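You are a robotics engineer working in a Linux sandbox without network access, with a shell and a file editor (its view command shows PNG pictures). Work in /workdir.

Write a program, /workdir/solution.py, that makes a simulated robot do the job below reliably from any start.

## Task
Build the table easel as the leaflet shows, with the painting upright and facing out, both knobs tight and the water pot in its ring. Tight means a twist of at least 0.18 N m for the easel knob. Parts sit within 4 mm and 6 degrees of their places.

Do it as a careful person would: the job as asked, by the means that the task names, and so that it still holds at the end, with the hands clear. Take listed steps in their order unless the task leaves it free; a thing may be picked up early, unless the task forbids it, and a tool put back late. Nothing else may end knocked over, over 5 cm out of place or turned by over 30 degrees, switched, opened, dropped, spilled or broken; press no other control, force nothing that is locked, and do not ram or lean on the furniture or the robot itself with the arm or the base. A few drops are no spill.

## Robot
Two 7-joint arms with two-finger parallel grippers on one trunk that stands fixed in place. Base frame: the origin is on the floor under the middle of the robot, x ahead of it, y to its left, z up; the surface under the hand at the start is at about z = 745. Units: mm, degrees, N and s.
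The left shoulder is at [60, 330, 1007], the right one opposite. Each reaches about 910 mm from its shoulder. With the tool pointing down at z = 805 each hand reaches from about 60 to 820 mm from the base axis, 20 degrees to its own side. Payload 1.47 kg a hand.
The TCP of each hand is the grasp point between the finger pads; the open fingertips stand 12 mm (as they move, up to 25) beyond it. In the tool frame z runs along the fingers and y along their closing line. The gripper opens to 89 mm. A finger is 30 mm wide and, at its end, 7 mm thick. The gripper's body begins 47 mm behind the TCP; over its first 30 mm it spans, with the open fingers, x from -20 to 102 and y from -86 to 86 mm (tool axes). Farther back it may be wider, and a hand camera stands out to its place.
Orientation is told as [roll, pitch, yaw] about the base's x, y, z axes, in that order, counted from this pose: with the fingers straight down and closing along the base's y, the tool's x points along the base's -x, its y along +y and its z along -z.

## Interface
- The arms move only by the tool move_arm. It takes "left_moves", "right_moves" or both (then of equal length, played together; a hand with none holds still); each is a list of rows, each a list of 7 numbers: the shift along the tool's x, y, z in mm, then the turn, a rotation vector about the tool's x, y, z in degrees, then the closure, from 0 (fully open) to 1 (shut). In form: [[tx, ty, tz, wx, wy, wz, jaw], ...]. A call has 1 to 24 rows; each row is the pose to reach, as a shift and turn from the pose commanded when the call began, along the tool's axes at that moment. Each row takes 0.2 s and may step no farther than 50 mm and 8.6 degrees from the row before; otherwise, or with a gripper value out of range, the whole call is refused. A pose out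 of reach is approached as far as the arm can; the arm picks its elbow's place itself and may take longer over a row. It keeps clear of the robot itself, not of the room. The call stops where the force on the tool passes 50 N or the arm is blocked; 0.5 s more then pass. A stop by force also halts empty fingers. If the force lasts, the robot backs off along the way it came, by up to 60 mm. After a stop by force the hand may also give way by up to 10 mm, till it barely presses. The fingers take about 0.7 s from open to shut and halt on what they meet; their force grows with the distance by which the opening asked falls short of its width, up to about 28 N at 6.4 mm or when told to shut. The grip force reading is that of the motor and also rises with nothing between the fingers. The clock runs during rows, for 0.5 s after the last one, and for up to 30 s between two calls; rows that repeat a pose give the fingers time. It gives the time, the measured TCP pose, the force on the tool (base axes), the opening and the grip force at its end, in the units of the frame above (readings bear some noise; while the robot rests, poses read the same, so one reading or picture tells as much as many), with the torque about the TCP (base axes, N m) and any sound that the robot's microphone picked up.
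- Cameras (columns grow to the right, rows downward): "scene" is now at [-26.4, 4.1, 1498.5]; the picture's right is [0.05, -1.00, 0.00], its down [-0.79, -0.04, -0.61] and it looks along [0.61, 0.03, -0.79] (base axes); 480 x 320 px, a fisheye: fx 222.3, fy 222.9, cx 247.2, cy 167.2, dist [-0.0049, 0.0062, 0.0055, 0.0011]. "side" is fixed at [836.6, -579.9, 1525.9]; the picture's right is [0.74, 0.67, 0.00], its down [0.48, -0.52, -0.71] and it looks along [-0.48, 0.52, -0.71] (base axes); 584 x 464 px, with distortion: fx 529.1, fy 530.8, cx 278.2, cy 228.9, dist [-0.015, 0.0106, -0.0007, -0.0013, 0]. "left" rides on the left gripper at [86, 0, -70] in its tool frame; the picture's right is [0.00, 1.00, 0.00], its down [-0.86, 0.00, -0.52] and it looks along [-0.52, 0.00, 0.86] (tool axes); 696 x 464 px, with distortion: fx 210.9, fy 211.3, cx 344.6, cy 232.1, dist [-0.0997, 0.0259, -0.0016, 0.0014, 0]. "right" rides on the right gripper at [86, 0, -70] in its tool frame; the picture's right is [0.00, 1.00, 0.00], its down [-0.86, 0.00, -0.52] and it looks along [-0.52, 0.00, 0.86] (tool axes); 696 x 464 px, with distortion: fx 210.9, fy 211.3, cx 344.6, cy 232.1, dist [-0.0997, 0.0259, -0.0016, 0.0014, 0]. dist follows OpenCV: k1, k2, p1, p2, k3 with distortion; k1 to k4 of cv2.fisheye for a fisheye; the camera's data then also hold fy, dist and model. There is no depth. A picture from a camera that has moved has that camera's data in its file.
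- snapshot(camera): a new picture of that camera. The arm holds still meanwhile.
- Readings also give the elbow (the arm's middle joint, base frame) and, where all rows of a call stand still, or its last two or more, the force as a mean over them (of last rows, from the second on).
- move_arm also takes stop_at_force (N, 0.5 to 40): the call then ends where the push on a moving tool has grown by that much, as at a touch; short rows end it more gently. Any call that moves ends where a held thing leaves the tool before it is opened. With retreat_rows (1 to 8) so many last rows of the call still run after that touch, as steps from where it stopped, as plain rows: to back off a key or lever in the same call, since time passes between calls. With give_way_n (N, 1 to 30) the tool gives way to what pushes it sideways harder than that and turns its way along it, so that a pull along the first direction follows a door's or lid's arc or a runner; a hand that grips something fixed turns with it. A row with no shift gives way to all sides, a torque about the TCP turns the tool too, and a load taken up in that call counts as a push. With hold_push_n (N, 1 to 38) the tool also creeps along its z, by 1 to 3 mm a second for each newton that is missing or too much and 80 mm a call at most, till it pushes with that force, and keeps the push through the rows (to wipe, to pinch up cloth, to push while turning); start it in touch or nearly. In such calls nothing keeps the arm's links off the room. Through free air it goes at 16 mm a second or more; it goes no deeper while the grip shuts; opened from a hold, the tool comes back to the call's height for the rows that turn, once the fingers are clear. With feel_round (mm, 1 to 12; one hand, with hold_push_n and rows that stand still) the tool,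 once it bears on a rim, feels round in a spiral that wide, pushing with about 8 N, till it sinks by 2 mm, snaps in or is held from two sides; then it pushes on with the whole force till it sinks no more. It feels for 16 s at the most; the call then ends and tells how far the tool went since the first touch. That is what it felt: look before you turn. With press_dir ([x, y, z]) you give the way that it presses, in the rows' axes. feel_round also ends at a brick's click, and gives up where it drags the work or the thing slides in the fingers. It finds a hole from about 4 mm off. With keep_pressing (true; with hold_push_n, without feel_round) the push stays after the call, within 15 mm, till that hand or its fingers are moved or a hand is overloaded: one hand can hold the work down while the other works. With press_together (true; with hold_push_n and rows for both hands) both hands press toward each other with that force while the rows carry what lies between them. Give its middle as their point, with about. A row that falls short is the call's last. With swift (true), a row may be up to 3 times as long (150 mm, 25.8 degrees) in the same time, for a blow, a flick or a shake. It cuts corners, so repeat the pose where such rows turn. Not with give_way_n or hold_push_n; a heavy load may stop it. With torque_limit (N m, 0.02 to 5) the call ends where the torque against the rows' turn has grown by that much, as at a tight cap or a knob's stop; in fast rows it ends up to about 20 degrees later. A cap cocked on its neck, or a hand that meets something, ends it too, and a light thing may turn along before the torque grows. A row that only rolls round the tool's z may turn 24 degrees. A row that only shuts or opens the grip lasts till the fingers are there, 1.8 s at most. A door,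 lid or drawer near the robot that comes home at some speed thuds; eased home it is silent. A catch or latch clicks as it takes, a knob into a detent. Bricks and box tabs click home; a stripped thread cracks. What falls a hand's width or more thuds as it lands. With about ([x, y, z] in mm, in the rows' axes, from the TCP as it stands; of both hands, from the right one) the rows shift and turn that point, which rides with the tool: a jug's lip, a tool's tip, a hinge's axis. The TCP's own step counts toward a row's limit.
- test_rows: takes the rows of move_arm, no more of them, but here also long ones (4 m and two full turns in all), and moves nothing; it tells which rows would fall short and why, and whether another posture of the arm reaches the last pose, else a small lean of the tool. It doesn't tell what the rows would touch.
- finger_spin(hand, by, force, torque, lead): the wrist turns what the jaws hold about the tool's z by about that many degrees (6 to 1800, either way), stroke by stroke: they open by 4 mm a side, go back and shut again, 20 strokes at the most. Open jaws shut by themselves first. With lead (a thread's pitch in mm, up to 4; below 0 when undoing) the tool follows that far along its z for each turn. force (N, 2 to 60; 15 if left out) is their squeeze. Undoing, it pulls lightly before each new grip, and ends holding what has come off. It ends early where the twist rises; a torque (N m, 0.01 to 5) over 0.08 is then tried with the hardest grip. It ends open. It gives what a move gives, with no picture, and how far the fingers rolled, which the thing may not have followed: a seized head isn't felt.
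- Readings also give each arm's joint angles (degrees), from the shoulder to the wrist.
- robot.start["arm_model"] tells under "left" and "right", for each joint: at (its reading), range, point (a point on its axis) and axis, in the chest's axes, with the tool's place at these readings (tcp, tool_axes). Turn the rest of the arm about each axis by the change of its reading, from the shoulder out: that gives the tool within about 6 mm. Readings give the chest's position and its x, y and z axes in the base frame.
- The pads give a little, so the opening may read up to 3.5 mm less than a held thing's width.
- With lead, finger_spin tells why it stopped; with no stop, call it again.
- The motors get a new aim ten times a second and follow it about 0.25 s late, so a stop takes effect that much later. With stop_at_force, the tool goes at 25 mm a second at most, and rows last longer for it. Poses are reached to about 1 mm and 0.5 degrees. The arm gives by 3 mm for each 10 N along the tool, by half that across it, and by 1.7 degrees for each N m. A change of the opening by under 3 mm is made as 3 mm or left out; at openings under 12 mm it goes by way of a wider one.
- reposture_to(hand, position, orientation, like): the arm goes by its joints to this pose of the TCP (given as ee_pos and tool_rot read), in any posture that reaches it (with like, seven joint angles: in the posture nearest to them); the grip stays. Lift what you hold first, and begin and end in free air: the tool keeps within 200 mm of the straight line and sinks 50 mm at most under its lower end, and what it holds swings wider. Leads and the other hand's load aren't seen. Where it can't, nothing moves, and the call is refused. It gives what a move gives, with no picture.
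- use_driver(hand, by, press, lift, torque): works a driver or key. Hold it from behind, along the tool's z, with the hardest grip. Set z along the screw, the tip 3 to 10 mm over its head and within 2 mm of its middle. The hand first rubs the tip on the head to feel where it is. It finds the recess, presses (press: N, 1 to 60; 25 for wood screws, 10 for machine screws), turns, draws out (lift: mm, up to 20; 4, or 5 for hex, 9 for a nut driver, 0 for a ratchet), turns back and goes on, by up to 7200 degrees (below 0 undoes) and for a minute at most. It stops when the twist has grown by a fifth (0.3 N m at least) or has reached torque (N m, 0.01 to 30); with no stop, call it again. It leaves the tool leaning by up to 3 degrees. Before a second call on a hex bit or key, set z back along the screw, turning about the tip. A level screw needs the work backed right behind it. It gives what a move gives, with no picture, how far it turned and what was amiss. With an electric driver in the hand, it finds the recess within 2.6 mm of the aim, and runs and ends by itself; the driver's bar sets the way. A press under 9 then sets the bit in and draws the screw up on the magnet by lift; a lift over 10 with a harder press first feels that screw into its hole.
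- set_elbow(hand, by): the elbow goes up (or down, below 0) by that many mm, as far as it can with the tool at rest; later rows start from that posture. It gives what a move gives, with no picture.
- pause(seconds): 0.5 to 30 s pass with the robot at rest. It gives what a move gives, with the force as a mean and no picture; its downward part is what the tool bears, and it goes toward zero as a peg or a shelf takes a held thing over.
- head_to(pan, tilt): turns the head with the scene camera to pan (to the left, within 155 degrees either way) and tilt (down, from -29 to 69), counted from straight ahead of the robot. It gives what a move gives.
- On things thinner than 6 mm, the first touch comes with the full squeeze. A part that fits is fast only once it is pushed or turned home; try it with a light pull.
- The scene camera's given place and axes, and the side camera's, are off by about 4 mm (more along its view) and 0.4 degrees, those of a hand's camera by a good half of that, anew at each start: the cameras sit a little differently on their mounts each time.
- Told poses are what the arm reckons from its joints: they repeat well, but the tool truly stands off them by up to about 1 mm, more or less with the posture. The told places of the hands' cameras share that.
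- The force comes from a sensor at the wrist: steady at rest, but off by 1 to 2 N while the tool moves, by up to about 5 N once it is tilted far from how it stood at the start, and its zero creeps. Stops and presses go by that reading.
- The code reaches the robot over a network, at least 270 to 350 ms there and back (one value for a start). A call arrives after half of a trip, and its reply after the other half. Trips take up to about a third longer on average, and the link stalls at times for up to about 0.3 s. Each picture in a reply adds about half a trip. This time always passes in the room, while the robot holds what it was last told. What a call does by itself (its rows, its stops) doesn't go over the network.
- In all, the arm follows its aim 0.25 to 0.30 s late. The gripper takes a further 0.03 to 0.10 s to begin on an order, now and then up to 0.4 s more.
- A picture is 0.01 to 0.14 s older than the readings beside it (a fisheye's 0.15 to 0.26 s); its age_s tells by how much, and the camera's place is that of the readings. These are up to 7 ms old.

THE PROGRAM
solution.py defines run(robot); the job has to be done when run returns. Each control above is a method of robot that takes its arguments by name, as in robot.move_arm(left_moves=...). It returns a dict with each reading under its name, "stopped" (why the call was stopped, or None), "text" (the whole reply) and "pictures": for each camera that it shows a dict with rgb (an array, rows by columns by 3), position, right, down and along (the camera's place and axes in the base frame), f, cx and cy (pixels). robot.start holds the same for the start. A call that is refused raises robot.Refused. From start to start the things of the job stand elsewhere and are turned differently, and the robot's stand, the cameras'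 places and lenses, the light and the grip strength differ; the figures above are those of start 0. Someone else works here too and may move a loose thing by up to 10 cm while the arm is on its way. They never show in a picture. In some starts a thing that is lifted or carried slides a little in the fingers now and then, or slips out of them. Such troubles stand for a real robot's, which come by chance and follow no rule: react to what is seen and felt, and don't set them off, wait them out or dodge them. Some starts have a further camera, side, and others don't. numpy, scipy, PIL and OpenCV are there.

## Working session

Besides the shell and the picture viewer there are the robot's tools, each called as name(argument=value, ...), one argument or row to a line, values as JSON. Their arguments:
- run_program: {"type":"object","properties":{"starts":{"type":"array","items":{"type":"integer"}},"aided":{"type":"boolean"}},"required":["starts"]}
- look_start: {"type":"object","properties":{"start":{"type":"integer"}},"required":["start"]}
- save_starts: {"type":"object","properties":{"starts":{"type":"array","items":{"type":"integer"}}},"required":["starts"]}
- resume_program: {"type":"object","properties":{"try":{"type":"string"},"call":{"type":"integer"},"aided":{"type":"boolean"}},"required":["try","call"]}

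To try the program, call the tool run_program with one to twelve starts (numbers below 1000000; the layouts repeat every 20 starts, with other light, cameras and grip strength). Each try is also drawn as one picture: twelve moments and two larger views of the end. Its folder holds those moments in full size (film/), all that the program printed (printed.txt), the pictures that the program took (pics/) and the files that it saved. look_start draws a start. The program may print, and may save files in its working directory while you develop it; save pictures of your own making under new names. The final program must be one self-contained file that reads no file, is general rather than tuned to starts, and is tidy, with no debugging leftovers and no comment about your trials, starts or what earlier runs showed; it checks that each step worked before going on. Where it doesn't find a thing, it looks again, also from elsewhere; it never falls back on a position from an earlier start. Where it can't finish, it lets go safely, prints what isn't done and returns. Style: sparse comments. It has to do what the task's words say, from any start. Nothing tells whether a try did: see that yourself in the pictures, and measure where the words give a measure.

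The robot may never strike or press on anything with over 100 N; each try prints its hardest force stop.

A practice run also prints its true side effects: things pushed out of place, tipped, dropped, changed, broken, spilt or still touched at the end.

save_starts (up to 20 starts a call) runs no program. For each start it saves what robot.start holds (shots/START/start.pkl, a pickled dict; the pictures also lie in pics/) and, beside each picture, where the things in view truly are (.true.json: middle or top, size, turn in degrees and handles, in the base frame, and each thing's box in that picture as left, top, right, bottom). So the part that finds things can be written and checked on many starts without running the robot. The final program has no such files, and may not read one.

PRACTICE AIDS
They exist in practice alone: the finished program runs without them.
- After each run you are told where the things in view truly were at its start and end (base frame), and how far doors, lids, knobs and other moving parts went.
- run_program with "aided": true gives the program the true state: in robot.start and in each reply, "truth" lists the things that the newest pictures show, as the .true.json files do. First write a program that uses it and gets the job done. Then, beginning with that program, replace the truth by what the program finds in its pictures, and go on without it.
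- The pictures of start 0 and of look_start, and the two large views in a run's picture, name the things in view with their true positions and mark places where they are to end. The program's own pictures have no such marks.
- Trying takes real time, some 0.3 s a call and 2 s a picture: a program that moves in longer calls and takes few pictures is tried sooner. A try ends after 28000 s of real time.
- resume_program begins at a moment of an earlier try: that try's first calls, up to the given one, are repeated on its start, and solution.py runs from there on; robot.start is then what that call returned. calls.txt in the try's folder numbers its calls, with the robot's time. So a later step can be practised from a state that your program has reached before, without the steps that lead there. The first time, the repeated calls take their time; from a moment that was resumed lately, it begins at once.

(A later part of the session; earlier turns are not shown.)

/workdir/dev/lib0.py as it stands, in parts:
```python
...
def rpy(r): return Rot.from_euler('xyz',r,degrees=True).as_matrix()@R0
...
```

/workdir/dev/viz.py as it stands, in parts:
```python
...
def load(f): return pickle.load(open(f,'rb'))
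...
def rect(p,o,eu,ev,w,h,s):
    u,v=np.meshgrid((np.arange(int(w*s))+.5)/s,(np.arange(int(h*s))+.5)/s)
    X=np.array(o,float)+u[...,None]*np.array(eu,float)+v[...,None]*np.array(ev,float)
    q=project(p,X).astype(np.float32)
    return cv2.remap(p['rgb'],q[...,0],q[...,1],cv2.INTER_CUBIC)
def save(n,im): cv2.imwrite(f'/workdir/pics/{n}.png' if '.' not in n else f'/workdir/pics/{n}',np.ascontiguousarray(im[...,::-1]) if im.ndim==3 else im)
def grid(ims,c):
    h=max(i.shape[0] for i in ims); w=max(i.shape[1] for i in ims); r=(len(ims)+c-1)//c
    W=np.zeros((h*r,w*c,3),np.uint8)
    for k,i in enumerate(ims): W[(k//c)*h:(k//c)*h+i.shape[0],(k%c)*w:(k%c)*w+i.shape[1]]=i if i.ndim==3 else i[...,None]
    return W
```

```bash
cd /workdir; head -52 runs/*_start2/printed.txt | cut -c1-200
```

```text
t=3.2 right want [ 400 -330 1100] got [400.5, -330.2, 1099.9] [0.2, 0.2, -90.2] F [0.0, 0.0, 0.5] M [0.0, 0.01, 0.0] w 88.8 g 0.1 q [36.6, -30.7, -26.6, 120.0, -13.0, 87.7, -76.1] pics []
t=5.2 left want [ 420   60 1050] got [420.3, 59.4, 1049.8] [-0.1, 0.0, 45.1] F [0.5, -0.2, 0.0] M [0.0, 0.07, 0.0] w 88.8 g 0.0 q [52.4, -5.9, -14.7, 109.6, -1.6, 76.0, -96.7] pics []
6.3 [0. 0. 0. 0. 0. 0.] err [-0.5  0.1 -0. ] [ 0.1  0.1 -0. ]
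7.4 [0. 0. 0. 0. 0. 0.] err [-0.5  0.1 -0. ] [ 0.1  0.1 -0. ]
9.3 [0. 0. 0. 0. 0. 0.] err [-0.5  0.1 -0. ] [ 0.1  0.1 -0. ]
10.4 [0.3 0.  0.  0.  0.  0. ] err [-0.8  0.1 -0. ] [ 0.1  0.1 -0. ]
11.5 [0.3 0.  0.  0.  0.  0. ] err [-0.   0.6  0.1] [ 0.1  0.1 -0. ]
12.6 [0.3 0.  0.  0.  0.  0. ] err [-0.5  0.6  0.2] [ 0.1  0.1 -0. ]
13.7 [0.3 0.  0.  0.  0.  0. ] err [-0.8  0.6  0.2] [ 0.1  0.1 -0. ]
14.7 [0.3 0.  0.  0.  0.  0. ] err [-1.1  0.6  0.2] [ 0.1  0.1 -0. ]
15.8 [-0.3  0.   0.   0.   0.   0. ] err [-0.8  0.6  0.2] [ 0.1  0.1 -0. ]
16.9 [-0.3  0.   0.   0.   0.   0. ] err [-0.5  0.6  0.2] [ 0.1  0.1 -0. ]
18.0 [-0.3  0.   0.   0.   0.   0. ] err [-0.2  0.6  0.2] [ 0.1  0.1 -0. ]
19.1 [-0.3  0.   0.   0.   0.   0. ] err [0.1 0.6 0.2] [ 0.1  0.1 -0. ]
20.2 [-0.3  0.   0.   0.   0.   0. ] err [-0.4  0.1  0.3] [ 0.1  0.1 -0. ]
21.3 [0. 1. 0. 0. 0. 0.] err [-0.   0.6 -0. ] [ 0.1  0.1 -0. ]
22.4 [0. 1. 0. 0. 0. 0.] err [-0.9  0.2  0.2] [ 0.1  0.1 -0. ]
23.5 [0. 1. 0. 0. 0. 0.] err [-0.6  0.7  0.1] [ 0.1  0.1 -0. ]
24.8 [ 0. -1.  0.  0.  0.  0.] err [-0.6  0.1 -0. ] [ 0.1  0.1 -0. ]
25.8 [ 0. -1.  0.  0.  0.  0.] err [-0.1  0.5 -0. ] [ 0.1  0.1 -0. ]
26.9 [ 0. -1.  0.  0.  0.  0.] err [-0.3  0.1  0.3] [ 0.   0.1 -0. ]
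28.0 [0.  0.  0.  0.2 0.  0. ] err [-0.3  0.1  0.1] [-0.1  0.1 -0. ]
29.1 [0.  0.  0.  0.2 0.  0. ] err [-0.3  0.1  0.1] [-0.3  0.1 -0. ]
30.2 [0.  0.  0.  0.2 0.  0. ] err [-0.   0.1  0.1] [-0.2 -0.3  0. ]
31.3 [0. 0. 5. 0. 0. 0.] err [-0.1  0.1 -0.3] [-0.2 -0.3  0. ]
32.4 [ 0.  0. -5.  0.  0.  0.] err [-0.3  0.1  0.1] [-0.2 -0.3  0. ]
33.5 [0. 0. 5. 0. 0. 0.] err [-0.6 -0.   0.7] [-0.3 -0.3  0. ]
34.6 [ 0.  0. -5.  0.  0.  0.] err [-0.5 -0.1  0. ] [-0.2 -0.3  0. ]
35.7 [0. 0. 5. 0. 0. 0.] err [0.3 0.8 0.2] [-0.3 -0.3  0. ]
36.8 [ 0.  0. -5.  0.  0.  0.] err [-0.5  0.4 -0.5] [-0.2 -0.3  0. ]
37.9 [ 0.  0. 30.  0.  0.  0.] err [-0.6  0.4 -0.4] [-0.3 -0.3  0. ]
38.9 [0. 0. 0. 0. 0. 0.] err [-0.2  0.4 -0.4] [-0.2 -0.3  0. ]
40.0 [  0.   0. -30.   0.   0.   0.] err [-0.4  0.2  0.5] [-0.2 -0.3  0. ]
41.1 [0. 0. 0. 0. 0. 0.] err [-0.4  0.1 -0.1] [-0.2 -0.3  0. ]
42.2 [ 0.  0. 30.  0.  0.  0.] err [-0.3  0.8  0.4] [-0.1 -0.  -0. ]
43.3 [0. 0. 0. 0. 0. 0.] err [-0.4  0.9  0.3] [-0.   0.1 -0. ]
44.4 [  0.   0. -30.   0.   0.   0.] err [-0.2  0.5 -0.5] [-0.   0.1 -0. ]
45.5 [0. 0. 0. 0. 0. 0.] err [-0.3  0.3 -0.3] [-0.1  0.1 -0. ]
48.4 [ 0.  0. 30.  0.  0.  0.] err [-0.2  0.6 -0.2] [-0.1  0.1 -0. ]
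51.3 [  0.   0. -30.   0.   0.   0.] err [-0.   0.6 -0.4] [-0.   0.1 -0. ]
54.3 [ 0.  0. 30.  0.  0.  0.] err [-0.5  0.7 -0.1] [-0.1  0.1 -0. ]
57.2 [  0.   0. -30.   0.   0.   0.] err [-0.5  0.2 -0.3] [-0.   0.1 -0. ]
59.1 [ 0.  0. 10.  0.  0.  0.] err [-0.7  0.7 -0.1] [-0.   0.1 -0. ]
61.0 [  0.   0. -10.   0.   0.   0.] err [-0.6  0.4 -0.4] [-0.   0.1 -0. ]
62.8 [ 0.  0. 10.  0.  0.  0.] err [-0.4  0.1 -0.3] [-0.   0.1 -0. ]
64.7 [  0.   0. -10.   0.   0.   0.] err [-0.2  0.4 -0.3] [-0.   0.1 -0. ]
66.2 [40.  0.  0.  0.  0.  0.] err [ 0.2  0.7 -0.1] [-0.1  0.1  0.1]
67.8 [-40.   0.   0.   0.   0.   0.] err [-0.3  1.1 -0.4] [-0.   0.1 -0. ]
69.2 [40.  0.  0.  0.  0.  0.] err [-0.4  0.6  0.1] [-0.1  0.1 -0. ]
70.7 [-40.   0.   0.   0.   0.   0.] err [-0.4  0.4 -0.2] [-0.   0.1 -0. ]
t=72.8 left want [438.2 -10.  860. ] got [439.0, -9.3, 859.3] [0.0, 0.2, -0.2] F [0.3, 0.1, -0.1] M [-0.01, 0.04, 0.0] w 88.8 g 0.1 q [53.1, 15.2, -12.0, 116.9, 4.4, 48.5, -141.6] pics []
t=75.4 left want [443.4 -22.6 860. ] got [442.7, -23.0, 861.0] [0.1, -0.2, 45.1] F [0.1, 0.1, 0.0] M [-0.02, 0.01, 0.0] w 88.8 g 0.0 q [57.4, 17.4, -15.7, 113.9, 5.8, 49.6, -96.3] pics []
```

```bash
cd /workdir/dev
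python3 -c "
from viz import *
from lib0 import *
D='../runs/003_start2/'
out=[]
for n in ['grip0','grip1','grip2','grip4']:
    p=load(D+n+'.pkl'); st=p['state']; c=np.array(st['left_ee_pos']); s=2.2
    im=rect(p,c+[-115,0,230],[1,0,0],[0,0,-1],230,270,s).copy()
    for u in range(-100,101,20):
        cv2.putText(im,str(u),(int((u+115)*s)-10,10),0,.35,(255,0,0))
        for v in range(-20,221,20):
            cv2.circle(im,(int((u+115)*s),int((230-v)*s)),1,(0,255,0),-1); cv2.putText(im,str(v),(0,int((230-v)*s)+3),0,.35,(255,0,0))
    out.append((255*(im/255.)**.7).astype(np.uint8)); print(p['position']-c)
for n in ['jaw4','jaw6','jaw8','jaw10']: out.append(load(D+n+'.pkl')['rgb'][:,95:600])
save('a.jpg',grid(out,4)[:1060])
"
```

```text
[ 1.000e-01 -2.863e+02 -1.040e+01]
[   1.  -286.8  -10. ]
[   0.8 -286.5   -9.9]
[   0.8 -287.2  -10.1]
```

View /workdir/pics/a.jpg

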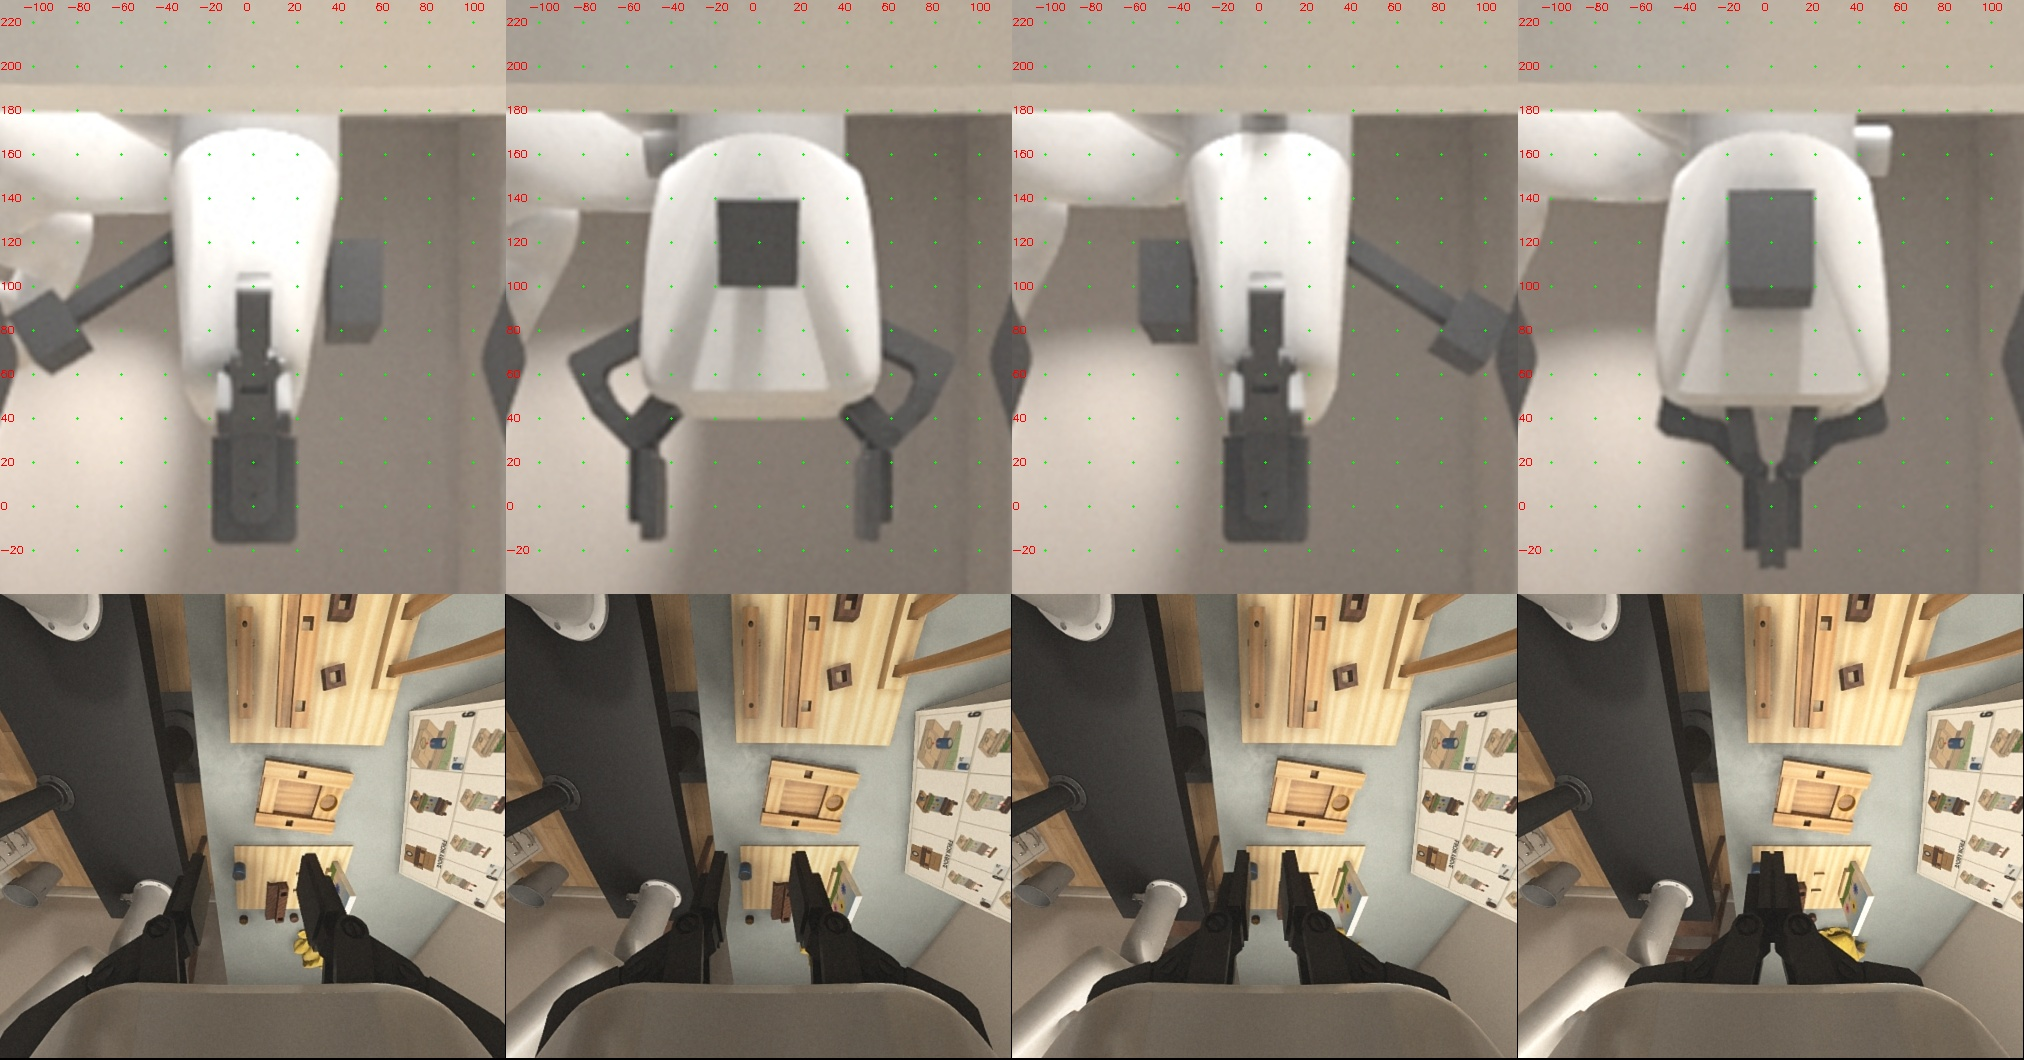

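```bash
cd /workdir/dev
python3 -c "
from viz import *
from lib0 import *
np.set_printoptions(suppress=True,linewidth=200)
ims=[]
for s in range(0,20,2):
    d=load(f'../shots/{s}/start.pkl'); o=[]
    for h in ('left','right'):
        p=d['pictures'][h]; R=rpy(d[h+'_tool_rot']); o+=[np.round(R.T@(p['position']-d[h+'_ee_pos']),1),np.round(R.T@p['along'],3),np.round(R.T@p['right'],3)]
        g=p['rgb'].mean(2); 
    print(s,*o)
    ims.append(cv2.resize(d['pictures']['left']['rgb'][250:310,225:295],None,fx=4,fy=4,interpolation=cv2.INTER_CUBIC))
    ims[-1][::40]=(0,255,0); ims[-1][:,::40]=(0,255,0)
for i in range(8):
    p=load(f'../runs/003_start2/L{i}.pkl'); d=p['state']; h='left'; R=rpy(d[h+'_tool_rot']); print(np.round(R.T@(p['position']-d[h+'_ee_pos']),1),np.round(R.T@p['along'],3),np.round(R.T@p['right'],3),p['age_s'])
save('a.jpg',grid(ims,5))
"
```

```text
0 [ 85.   -0.2 -70.8] [-0.519  0.     0.855] [-0.  1. -0.] [ 85.3   0.6 -69.2] [-0.519 -0.001  0.855] [-0.002  1.    -0.   ]
2 [ 85.2   0.  -70.8] [-0.517  0.     0.856] [0.001 1.    0.   ] [ 85.3   0.5 -69.4] [-0.517 -0.001  0.856] [0.    1.    0.001]
4 [ 85.5  -0.5 -71.2] [-0.518  0.001  0.856] [ 0.     1.    -0.002] [ 85.3  -0.4 -69.5] [-0.518  0.001  0.855] [ 0.001  1.    -0.001]
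6 [ 85.5  -0.6 -70.9] [-0.516 -0.001  0.856] [-0.001  1.     0.   ] [ 85.3  -0.4 -69.3] [-0.516 -0.002  0.857] [-0.002  1.     0.001]
8 [ 86.3   0.1 -70.9] [-0.518 -0.002  0.855] [-0.001  1.     0.001] [ 85.6  -0.6 -69.2] [-0.518 -0.002  0.855] [-0.002  1.     0.001]
10 [ 84.9  -0.6 -70.9] [-0.517  0.001  0.856] [ 0.001  1.    -0.001] [ 85.4   0.5 -69.5] [-0.518 -0.001  0.855] [0.001 1.    0.001]
12 [ 86.2  -0.1 -70.8] [-0.517 -0.002  0.856] [-0.001  1.     0.001] [ 85.6  -0.4 -69.1] [-0.518 -0.001  0.856] [-0.001  1.     0.   ]
14 [ 85.2  -0.3 -71. ] [-0.517  0.002  0.856] [ 0.003  1.    -0.001] [ 85.6   0.4 -69.5] [-0.518  0.002  0.856] [ 0.002  1.    -0.001]
16 [ 85.2   0.4 -71. ] [-0.516  0.001  0.856] [ 0.001  1.    -0.   ] [ 86.3   0.7 -69.5] [-0.517  0.     0.856] [-0.  1. -0.]
18 [ 86.1  -0.5 -70.9] [-0.515  0.002  0.857] [ 0.001  1.    -0.002] [ 85.6  -0.4 -69.6] [-0.516  0.     0.857] [-0.     1.    -0.001]
[ 85.8   0.2 -70.5] [-0.517 -0.001  0.856] [0.001 1.    0.002] 0.028
[ 85.2  -0.3 -70.9] [-0.516 -0.001  0.857] [-0.002  1.     0.   ] 0.028
[ 85.4  -0.9 -70.6] [-0.516 -0.001  0.856] [-0.002  1.    -0.   ] 0.044
[ 86.1   0.  -71. ] [-0.517  0.     0.856] [-0.003  1.    -0.002] 0.034
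[ 86.   -0.3 -70.6] [-0.518 -0.     0.856] [-0.001  1.    -0.   ] 0.024
[ 86.1  -0.4 -71.2] [-0.517  0.003  0.856] [ 0.002  1.    -0.002] 0.038
[ 85.9  -0.6 -70.9] [-0.516  0.001  0.856] [ 0.001  1.    -0.   ] 0.028
[ 85.6  -0.7 -70.8] [-0.515  0.002  0.857] [ 0.     1.    -0.002] 0.027
```

View /workdir/pics/a.jpg

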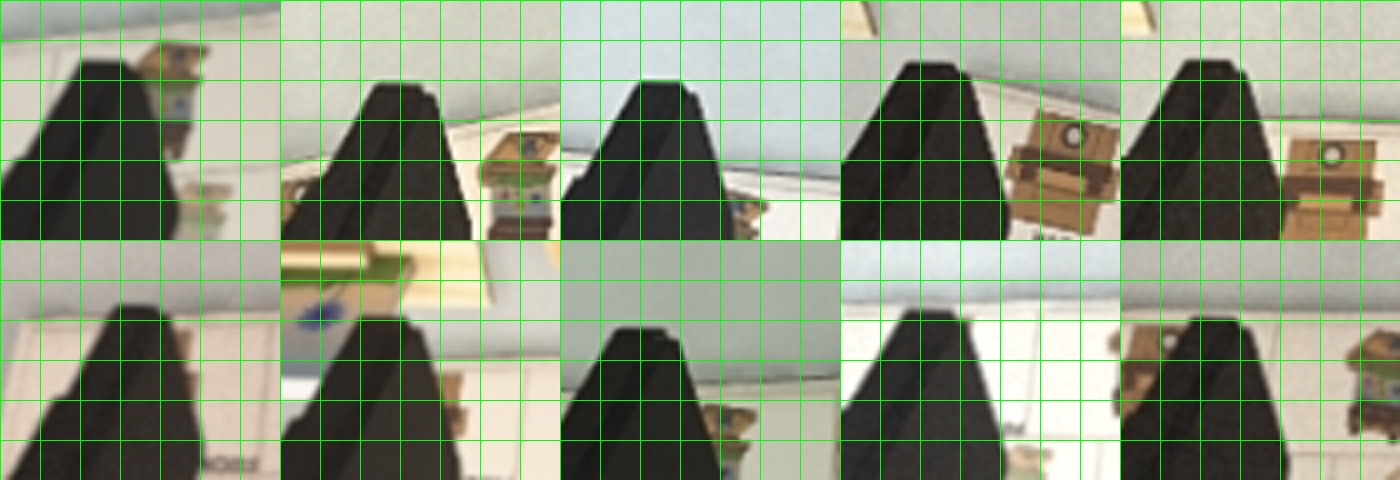

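```bash
cd /workdir/dev; mkdir -p src; cat > src/a_geometry.py <<'E'
"""Builds the table easel: looks with the hand cameras, fits the parts by sight and by feel."""
import itertools

import cv2
import numpy as np
from scipy import fft, ndimage
from scipy.spatial.transform import Rotation

HANDS = ("left", "right")
EX, EY, EZ = np.eye(3)


# ---------------------------------------------------------------- geometry (4 x 4 poses, mm, degrees)

def shift(x=0.0, y=0.0, z=0.0):
    pose = np.eye(4)
    pose[:3, 3] = x, y, z
    return pose


def turn(axis, degrees=1.0):
    pose = np.eye(4)
    pose[:3, :3] = cv2.Rodrigues(np.radians(degrees) * np.asarray(axis, float))[0]
    return pose


def inverse(pose):
    return np.linalg.inv(pose)


def apply(pose, points):
    return np.asarray(points, float) @ pose[:3, :3].T + pose[:3, 3]


def placed(pose, position):
    pose = pose.copy()
    pose[:3, 3] = position
    return pose


def raised(pose, height):
    return shift(z=height) @ pose


def flat(position, yaw):
    return placed(turn(EZ, yaw), position)


def length(vectors):
    return np.linalg.norm(vectors, axis=-1)


def unit(vectors):
    return vectors / np.maximum(length(vectors), 1e-9)[..., None]


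def wrap(angle, period=360.0):
    return (angle + period / 2) % period - period / 2


def heading(vector):
    return np.degrees(np.arctan2(vector[1], vector[0]))


def yaw_of(pose):
    return heading(pose[:3, 0])


def tilt_of(pose):
    return np.degrees(np.arccos(np.clip(pose[2, 2], -1, 1)))


def turn_vector(pose):
    return Rotation.from_matrix(pose[:3, :3]).as_rotvec(degrees=True)


def distance(a, b):
    return length(a[:3, 3] - b[:3, 3])


def angle_between(a, b):
    return length(turn_vector(inverse(a) @ b))


def blend(a, b, share):
    return placed(a @ turn(turn_vector(inverse(a) @ b), share), a[:3, 3] + share * (b[:3, 3] - a[:3, 3]))


def twist(step):
    return placed(turn(step[3:], np.degrees(1.0)), step[:3])


def untwist(pose):
    return np.r_[pose[:3, 3], np.radians(turn_vector(pose))]


def aligning(a, b):
    """The least turn that takes direction a to direction b."""
    axis = np.cross(a, b)
    return turn(unit(axis), np.degrees(np.arctan2(length(axis), np.dot(a, b))))


def about(point, rotation):
    return shift(*point) @ rotation @ shift(*-np.asarray(point, float))


DOWN = turn(EY, 180)


def tool_pose(position, yaw, pitch=0.0):
    return flat(position, yaw) @ turn(EY, pitch) @ DOWN
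E
cat > src/b_shapes.py <<'E'


# ---------------------------------------------------------------- shapes

def box(x0, x1, y0, y1, z0, z1):
    return np.array([[min(x0, x1), min(y0, y1), z0], [max(x0, x1), max(y0, y1), z1]], float)


def pierced(solid, *holes):
    """The boxes that are left of a box when the holes are cut out."""
    pieces = [solid]
    for hole in holes:
        rest = []
        for piece in pieces:
            if (piece[0] >= hole[1]).any() or (piece[1] <= hole[0]).any():
                rest.append(piece)
                continue
            piece = piece.copy()
            for axis, side in itertools.product((2, 1, 0), (0, 1)):
                if piece[0, axis] < hole[side, axis] < piece[1, axis]:
                    rest.append(piece.copy())
                    rest[-1][1 - side, axis] = piece[side, axis] = hole[side, axis]
        pieces = rest
    return pieces


def square(x, y, size, z0=-99.0, z1=999.0):
    return box(x - size / 2, x + size / 2, y - size / 2, y + size / 2, z0, z1)


def inside(boxes, points):
    return ((points[:, None] > boxes[:, 0]) & (points[:, None] < boxes[:, 1])).all(2).any(1)


def crossing(boxes, points, eye):
    """Which of the sight lines from the points to the eye pass through a box."""
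    ray = eye - points
    ray = np.where(np.abs(ray) < 1e-9, 1e-9, ray)[:, None]
    a, b = (boxes[:, 0] - points[:, None]) / ray, (boxes[:, 1] - points[:, None]) / ray
    near, far = np.minimum(a, b).max(2), np.maximum(a, b).min(2)
    return ((near < far) & (far > 0) & (near < 1)).any(1)


class Shape:
    """Boxes, upright cylinders (x, y, radius, z0, z1) and flat rims (x, y, radius, z, facing up or down)."""

    def __init__(self, boxes=(), cylinders=(), rims=(), spacing=3.0):
        self.boxes = np.array(boxes, float).reshape(-1, 2, 3)
        self.cylinders, self.spacing = cylinders, spacing
        self.hull = np.array(list(self.boxes) + [square(x, y, 2 * r, a, b) for x, y, r, a, b in cylinders])
        self.bounds = np.array([self.hull[:, 0].min(0), self.hull[:, 1].max(0)])
        self.middle = self.bounds.mean(0)
        rims = list(rims) + [(x, y, r, z, up) for x, y, r, a, b in cylinders for z, up in ((a, -1), (b, 1))]
        edges = [self.box_edges(axis) for axis in range(3) if len(self.boxes)] + [self.rim(*rim) for rim in rims]
        self.points, self.tangents, self.outward = (np.concatenate(part) for part in zip(*edges))

    def box_edges(self, axis):
        u, v = (axis + 1) % 3, (axis + 2) % 3
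        quarters = np.zeros((4, 3))
        quarters[:, [u, v]] = list(itertools.product((-1, 1), repeat=2))
        cuts = np.unique(self.boxes[:, :, axis])
        points, outward = [], []
        for line in sorted({(b[i, u], b[j, v]) for b in self.boxes for i in (0, 1) for j in (0, 1)}):
            probes = np.zeros((len(cuts) - 1, 3))
            probes[:, [u, v]], probes[:, axis] = line, (cuts[1:] + cuts[:-1]) / 2
            filled = np.array([inside(self.boxes, probes + 0.01 * q) for q in quarters]).T
            for pattern, run in itertools.groupby(range(len(probes)), lambda i: tuple(filled[i])):
                run = list(run)
                start, end = cuts[run[0]], cuts[run[-1] + 1]
                if sum(pattern) % 2 and end - start > 3:
                    count = max(1, round((end - start) / self.spacing) - 1)
                    for along in np.linspace(start, end, count + 2)[1:-1]:
                        points.append(np.where(np.arange(3) == axis, along, probes[0]))
                        outward.append(-quarters[list(pattern)].sum(0))
        points = np.reshape(points, (-1, 3))
        return points, np.tile(np.eye(3)[axis], (len(points), 1)), np.reshape(outward, (-1, 3))

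    def rim(self, x, y, radius, z, up):
        angles = np.linspace(0, 2 * np.pi, max(12, int(2 * np.pi * radius / self.spacing)), endpoint=False)
        radial = np.c_[np.cos(angles), np.sin(angles), 0 * angles]
        return [x, y, z] + radius * radial, np.cross(EZ, radial), radial + up * EZ

    def hides(self, points, eye, margin=0.0):
        hidden = crossing(self.boxes + [[-margin], [margin]], points, eye)
        ray = eye - points
        ray[np.abs(ray) < 1e-9] = 1e-9
        for x, y, radius, z0, z1 in self.cylinders:
            offset = points[:, :2] - [x, y]
            a, b = (ray[:, :2] ** 2).sum(1), (ray[:, :2] * offset).sum(1)
            root = np.sqrt(np.maximum(b * b - a * ((offset ** 2).sum(1) - (radius + margin) ** 2), 0))
            ends = np.sort((np.array([[z0 - margin], [z1 + margin]]) - points[:, 2]) / ray[:, 2], axis=0)
            near, far = np.maximum((-b - root) / a, ends[0]), np.minimum((-b + root) / a, ends[1])
            hidden |= (near < far) & (far > 0) & (near < 1)
        return hidden

    def outline(self, eye):
        """Points and tangents of the edges that show from the eye."""
        parts = [(self.points, self.tangents, self.outward)]
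        for x, y, radius, z0, z1 in self.cylinders:
            toward = (eye - [x, y, 0]) * [1, 1, 0]
            cosine = radius / max(length(toward), 1e-6)
            if cosine < 0.9:
                heights = np.linspace(z0, z1, max(3, round((z1 - z0) / self.spacing) + 1))[1:-1]
                for side in (-1, 1):
                    radial = cosine * unit(toward) + side * np.sqrt(1 - cosine ** 2) * np.cross(EZ, unit(toward))
                    points = [x, y, 0] + radius * radial + heights[:, None] * EZ
                    parts.append((points, 0 * points + EZ, 0 * points + radial))
        points, tangents, outward = (np.concatenate(part) for part in zip(*parts))
        shown = ~self.hides(points + 0.05 * outward, eye)
        return points[shown], tangents[shown]
E
cat > src/d_views.py <<'E'


# ---------------------------------------------------------------- pictures and edge fitting

class View:
    """A hand camera's picture. mount is a list that holds the camera's present correction."""

    def __init__(self, picture, mount, hand=None):
        self.hand, self.mount, self.rgb = hand, mount, picture["rgb"]
        self.told = placed(np.eye(4), picture["position"])
        axes = np.column_stack([picture[name] for name in ("right", "down", "along")])
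        self.told[:3, :3] = Rotation.from_matrix(axes).as_matrix()
        self.focal = np.array([picture["f"], picture.get("fy", picture["f"])])
        self.centre = np.array([picture["cx"], picture["cy"]])
        self.dist = np.array(picture.get("dist", np.zeros(5)), float)
        self.image = cv2.GaussianBlur(self.rgb.astype(np.float32), (0, 0), 0.6)
        self.nudge = np.eye(4)
        self.blockers = []

    @property
    def pose(self):
        return self.told @ self.mount[0] @ self.nudge

    @property
    def eye(self):
        return self.pose[:3, 3]

    def project(self, points):
        local = apply(inverse(self.pose), points)
        depth = np.maximum(local[..., 2], 1e-3)
        x, y = local[..., 0] / depth, local[..., 1] / depth
        k1, k2, p1, p2, k3 = self.dist
        r2 = np.minimum(x * x + y * y, 25)
        scale = 1 + r2 * (k1 + r2 * (k2 + r2 * k3))
        bent = [x * scale + 2 * p1 * x * y + p2 * (r2 + 2 * x * x), y * scale + p1 * (r2 + 2 * y * y) + 2 * p2 * x * y]
        return np.clip(self.centre + self.focal * np.stack(bent, -1), -9000, 9000)

    def rays(self, pixels):
        bent = (np.reshape(pixels, (-1, 1, 2)) - self.centre) / self.focal
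        straight = cv2.undistortPointsIter(bent, np.eye(3), self.dist, None, None, (cv2.TERM_CRITERIA_COUNT, 20, 0))
        return unit(np.c_[straight[:, 0], np.ones(len(bent))]) @ self.pose[:3, :3].T

    def at_height(self, pixels, z):
        rays = self.rays(pixels)
        return self.eye + rays * ((z - self.eye[2]) / rays[:, 2:])

    def sample(self, pixels, image=None):
        grid = np.asarray(pixels, np.float32).reshape(len(pixels), -1, 2)
        values = cv2.remap(self.image if image is None else image, grid, None, cv2.INTER_CUBIC,
                           borderMode=cv2.BORDER_REPLICATE)
        return values.reshape(pixels.shape[:-1] + values.shape[2:])

    def shows(self, points, others=()):
        pixels = self.project(points)
        shown = ((pixels > 4) & (pixels < np.array(self.rgb.shape[1::-1]) - 5)).all(-1)
        for shape, pose, margin in self.blockers + [(shape, pose, 1.0) for shape, pose in others]:
            back = inverse(pose)
            shown[shown] = ~shape.hides(apply(back, points[shown]), apply(back, self.eye), margin)
        return shown


class Edges:
    """Where a view shows edges near the outline of a shape at a pose."""

    def __init__(self, view, shape, pose, reach, others=(), keep=None):
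        points, tangents = shape.outline(apply(inverse(pose), view.eye))
        self.total = max(len(points), 1)
        shown = view.shows(apply(pose, points), others)
        points, tangents = points[shown], tangents[shown]
        pixels = view.project(apply(pose, points))
        along = view.project(apply(pose, points + tangents)) - pixels
        normals = unit(along)[:, ::-1] * [1, -1]
        gaps = pixels[None] - pixels[:, None]
        across = (gaps * normals[:, None]).sum(2)
        stretch = np.maximum(0.6 * shape.spacing * length(along), 1.0)
        beside = ((np.abs((gaps * unit(along)[:, None]).sum(2)) < stretch) & (np.abs(normals @ normals.T) > 0.8)
                  & (length(np.cross(points[None] - points[:, None], tangents[:, None])) > 1.4))
        above = np.where(beside & (across >= 0), across, 99).min(1, initial=99)
        below = np.where(beside & (across < 0), -across, 99).min(1, initial=99)
        chosen = (np.maximum(above, below) > 2.5) & (True if keep is None else keep(points))
        self.view, self.points, self.normals = view, points[chosen], normals[chosen]
        self.weights = (np.clip(shape.spacing * length(along) / 3, 0, 1)
                        * np.clip(np.minimum(above, below) / 3.5, 0.4, 1) ** 3)[chosen]
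        self.found, self.offsets, self.strength = pixels[chosen], np.zeros(chosen.sum()), np.zeros(chosen.sum())
        if chosen.any():
            self.search(reach, above[chosen], below[chosen])

    def search(self, reach, above, below):
        steps = np.arange(-np.ceil(reach) - 1.5, np.ceil(reach) + 1.6, 0.5)
        sideways = self.normals[:, ::-1] * [1, -1]
        grid = (self.found[:, None, None] + steps[:, None, None] * self.normals[:, None, None]
                + np.array([-1.3, 0, 1.3])[:, None] * sideways[:, None, None])
        colours = self.view.sample(grid)
        profile = colours.mean(2)
        change = profile[:, 2:] - profile[:, :-2]
        level = np.maximum(profile[:, 2:] + profile[:, :-2], 0) / 2 + 12
        tint = change - level * (change.sum(2) / level.sum(2))[..., None]
        slope = np.sqrt((change ** 2).mean(2) + 6 * (tint ** 2).mean(2))
        slant = np.sqrt(((colours[:, 2:-2, 2] - colours[:, 2:-2, 0]) ** 2).mean(2)) / 2.6
        before, here, after, steps = slope[:, :-2], slope[:, 1:-1], slope[:, 2:], steps[2:-2]
        contrast = np.maximum(here - slant - 0.7, 0) / (level[:, 1:-1].mean(2) + 20)
        strength = contrast ** 2 / (contrast ** 2 + 0.04 ** 2) * ((here >= before) & (here > after))
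        own = (steps < np.maximum(0.6 * above, 1.5)[:, None]) & (-steps < np.maximum(0.6 * below, 1.5)[:, None])
        merit = strength * contrast ** 0.3 * np.exp(-(steps / reach) ** 2) * np.where(own, 1, 0.4)
        best = np.arange(len(merit)), merit.argmax(1)
        bend = np.minimum(before[best] - 2 * here[best] + after[best], -1e-6)
        self.offsets = steps[best[1]] + np.clip(0.25 * (before[best] - after[best]) / bend, -0.3, 0.3)
        self.strength = strength[best]
        self.found = self.found + self.offsets[:, None] * self.normals

    def misses(self, pose):
        """How far each found edge lies from its place (pixels), and how that changes with a shift of its point."""
        world = apply(pose, self.points)
        pixels = self.view.project(world)
        gradient = ((self.view.project(world[:, None] + 0.1 * np.eye(3)) - pixels[:, None]) * self.normals[:, None])
        return ((self.found - pixels) * self.normals).sum(1), world, gradient.sum(2) * 10


def leverage(pose, points, gradient):
    """Gradients by a shift of the points, turned into gradients by a twist of the pose."""
    rotation = pose[:3, :3]
    return np.c_[gradient @ rotation, np.cross(points - pose[:3, 3], gradient) @ rotation]


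def slack(mm, degrees):
    return np.r_[np.broadcast_to(mm, 3), np.radians(np.broadcast_to(degrees, 3))]


LOOSE, RESTING, EDGE_NOISE = slack(20, 20), slack([20, 20, 1], [0.5, 0.5, 20]), 1.0


def fit(shape, pose, views, freedom=LOOSE, reaches=(6, 4, 2.5, 1.5), others=(), keep=None):
    """Moves the pose, as far as its freedom lets it, till the outline lies on edges in the views."""
    prior = pose
    for reach in reaches:
        found = [Edges(view, shape, pose, reach, others, keep) for view in views]
        for _ in range(3):
            normal, pull = np.diag(freedom ** -2.0), -untwist(inverse(prior) @ pose) / freedom ** 2
            for edges in found:
                miss, world, gradient = edges.misses(pose)
                rows = leverage(pose, world, gradient)
                weights = edges.weights * edges.strength / (1 + (miss / (0.4 * reach)) ** 2) ** 2 / EDGE_NOISE ** 2
                normal, pull = normal + rows.T @ (weights[:, None] * rows), pull + rows.T @ (weights * miss)
            pose = pose @ twist(np.linalg.solve(normal, pull))
    return pose


def agreement(shape, pose, views, others=(), keep=None):
    """The share of the outline that the views bear out."""
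    found = [Edges(view, shape, pose, 2, others, keep) for view in views]
    hits = sum((edges.weights * edges.strength * np.exp(-(edges.offsets / 1.2) ** 2)).sum() for edges in found)
    return hits / (sum(edges.weights.sum() for edges in found) + 1.5)
E
cat > dv.py <<'E'
import glob,sys,pickle,time
sys.path.insert(0,'/workdir/dev')
from viz import load,save,grid,rect,loadpic
for _f in sorted(glob.glob('/workdir/dev/src/*.py')): exec(compile(open(_f).read(),_f,'exec'))
np.set_printoptions(suppress=True,linewidth=200,precision=2)
def draw(view,items,s=3,pad=25,found=True,others=(),gamma=1):
    px=np.concatenate([view.project(apply(p,sh.points)) for sh,p in items])
    lo=np.maximum(px.min(0)-pad,0).astype(int); hi=np.minimum(px.max(0)+pad,view.rgb.shape[1::-1]).astype(int)
    if (hi-lo<5).any(): return np.zeros((10,10,3),np.uint8)
    if s>20: s=s/max(hi-lo)
    im=cv2.resize(view.rgb[lo[1]:hi[1],lo[0]:hi[0]],None,fx=s,fy=s,interpolation=cv2.INTER_CUBIC)
    im=(255*(im/255.)**gamma).astype(np.uint8)
    f=lambda q: tuple(np.round(((q-lo+.5)*s-.5)*16).astype(int))
    for sh,p in items:
        e=Edges(view,sh,p,2.5,others)
        for q,m,st in zip(view.project(apply(p,e.points)),e.found,e.strength):
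            if found and st>.3: cv2.line(im,f(q),f(m),(255,0,0),1,cv2.LINE_AA,4)
            cv2.circle(im,f(q),12,(0,255,0) if st>.3 else (0,120,255),-1,cv2.LINE_AA,4)
    return im
E
cat > t1.py <<'E'
from dv import *
def mkbase(W=71,L=89,H=28,ri=39,sx=55,sy=14,ss=15.6,by=57,bh=18,fy=-37,fh=18,fl=8,ry=-63,rr=20,rz=18,sd=8):
    b=[]
    for s in(-1,1): b+=pierced(box(s*ri,s*W,-L,L,0,H),square(s*sx,sy,ss,sd))
    b+=[box(-ri,ri,by,L,0,bh),box(-ri,ri,-L,fy,0,fh),box(-ri,ri,fy,by,0,fl)]
    return Shape(b,rims=[(0,ry,rr,rz,1)])
FING=Shape([box(-16,16,s*44,s*58,-26,13) for s in(-1,1)]+[box(-14,14,s*36,s*86,-70,-22) for s in(-1,1)]+[box(-20,32,-54,54,-150,-42)])
def mk(p,mount,h='left'):
    v=View(p,mount,h); st=p['state']; T=np.eye(4); T[:3,:3]=Rotation.from_euler('xyz',st[h+'_tool_rot'],degrees=True).as_matrix(); v.tool=placed(T@DOWN,st[h+'_ee_pos']); v.blockers=[(FING,v.tool,3)]; return v
if __name__=='__main__':
    m=[np.eye(4)]; V=[mk(load(f'../runs/003_start2/L{i}.pkl'),m) for i in range(8)]
    S=mkbase(); print(len(S.points)); ims=[]
    for v in V:
        t=time.time(); P=fit(S,flat([456,-10,745],82),[v]); print(P[:3,3],yaw_of(P),P[:3,2]*57.3,agreement(S,P,[v]),time.time()-t); ims.append(draw(v,[(S,P)],620,10))
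    save('a.jpg',grid([ims[i] for i in (0,1,2,3,5,7)],3))
E
python3 t1.py
```

```text
943
[457.41  -7.35 744.51] 82.1010592605971 [ 0.68 -0.35 57.29] 0.6877564040049164 0.3122975826263428
[455.65  -6.87 744.33] 82.0728982293967 [ 0.42 -0.44 57.3 ] 0.68002047466203 0.22121834754943848
[454.46  -7.99 744.38] 81.98775396020866 [ 0.18 -0.46 57.3 ] 0.6778148777910202 0.21211767196655273
[452.98 -10.21 744.72] 81.88540950780101 [-0.17 -0.43 57.3 ] 0.7325931150180623 0.21680903434753418
[454.28 -12.07 745.22] 82.00954418091706 [-0.09  0.11 57.3 ] 0.7619622402217316 0.2571899890899658
[454.06 -12.09 745.88] 81.95716591512874 [ 0.17  0.07 57.3 ] 0.6887824896852818 0.27088189125061035
[453.9   -8.85 744.66] 81.97417137883802 [ 0.29 -0.11 57.3 ] 0.718249704789478 0.19873642921447754
[457.4   -7.93 744.62] 81.95973357556286 [ 0.28  0.06 57.3 ] 0.7221922241039151 0.22716760635375977
```

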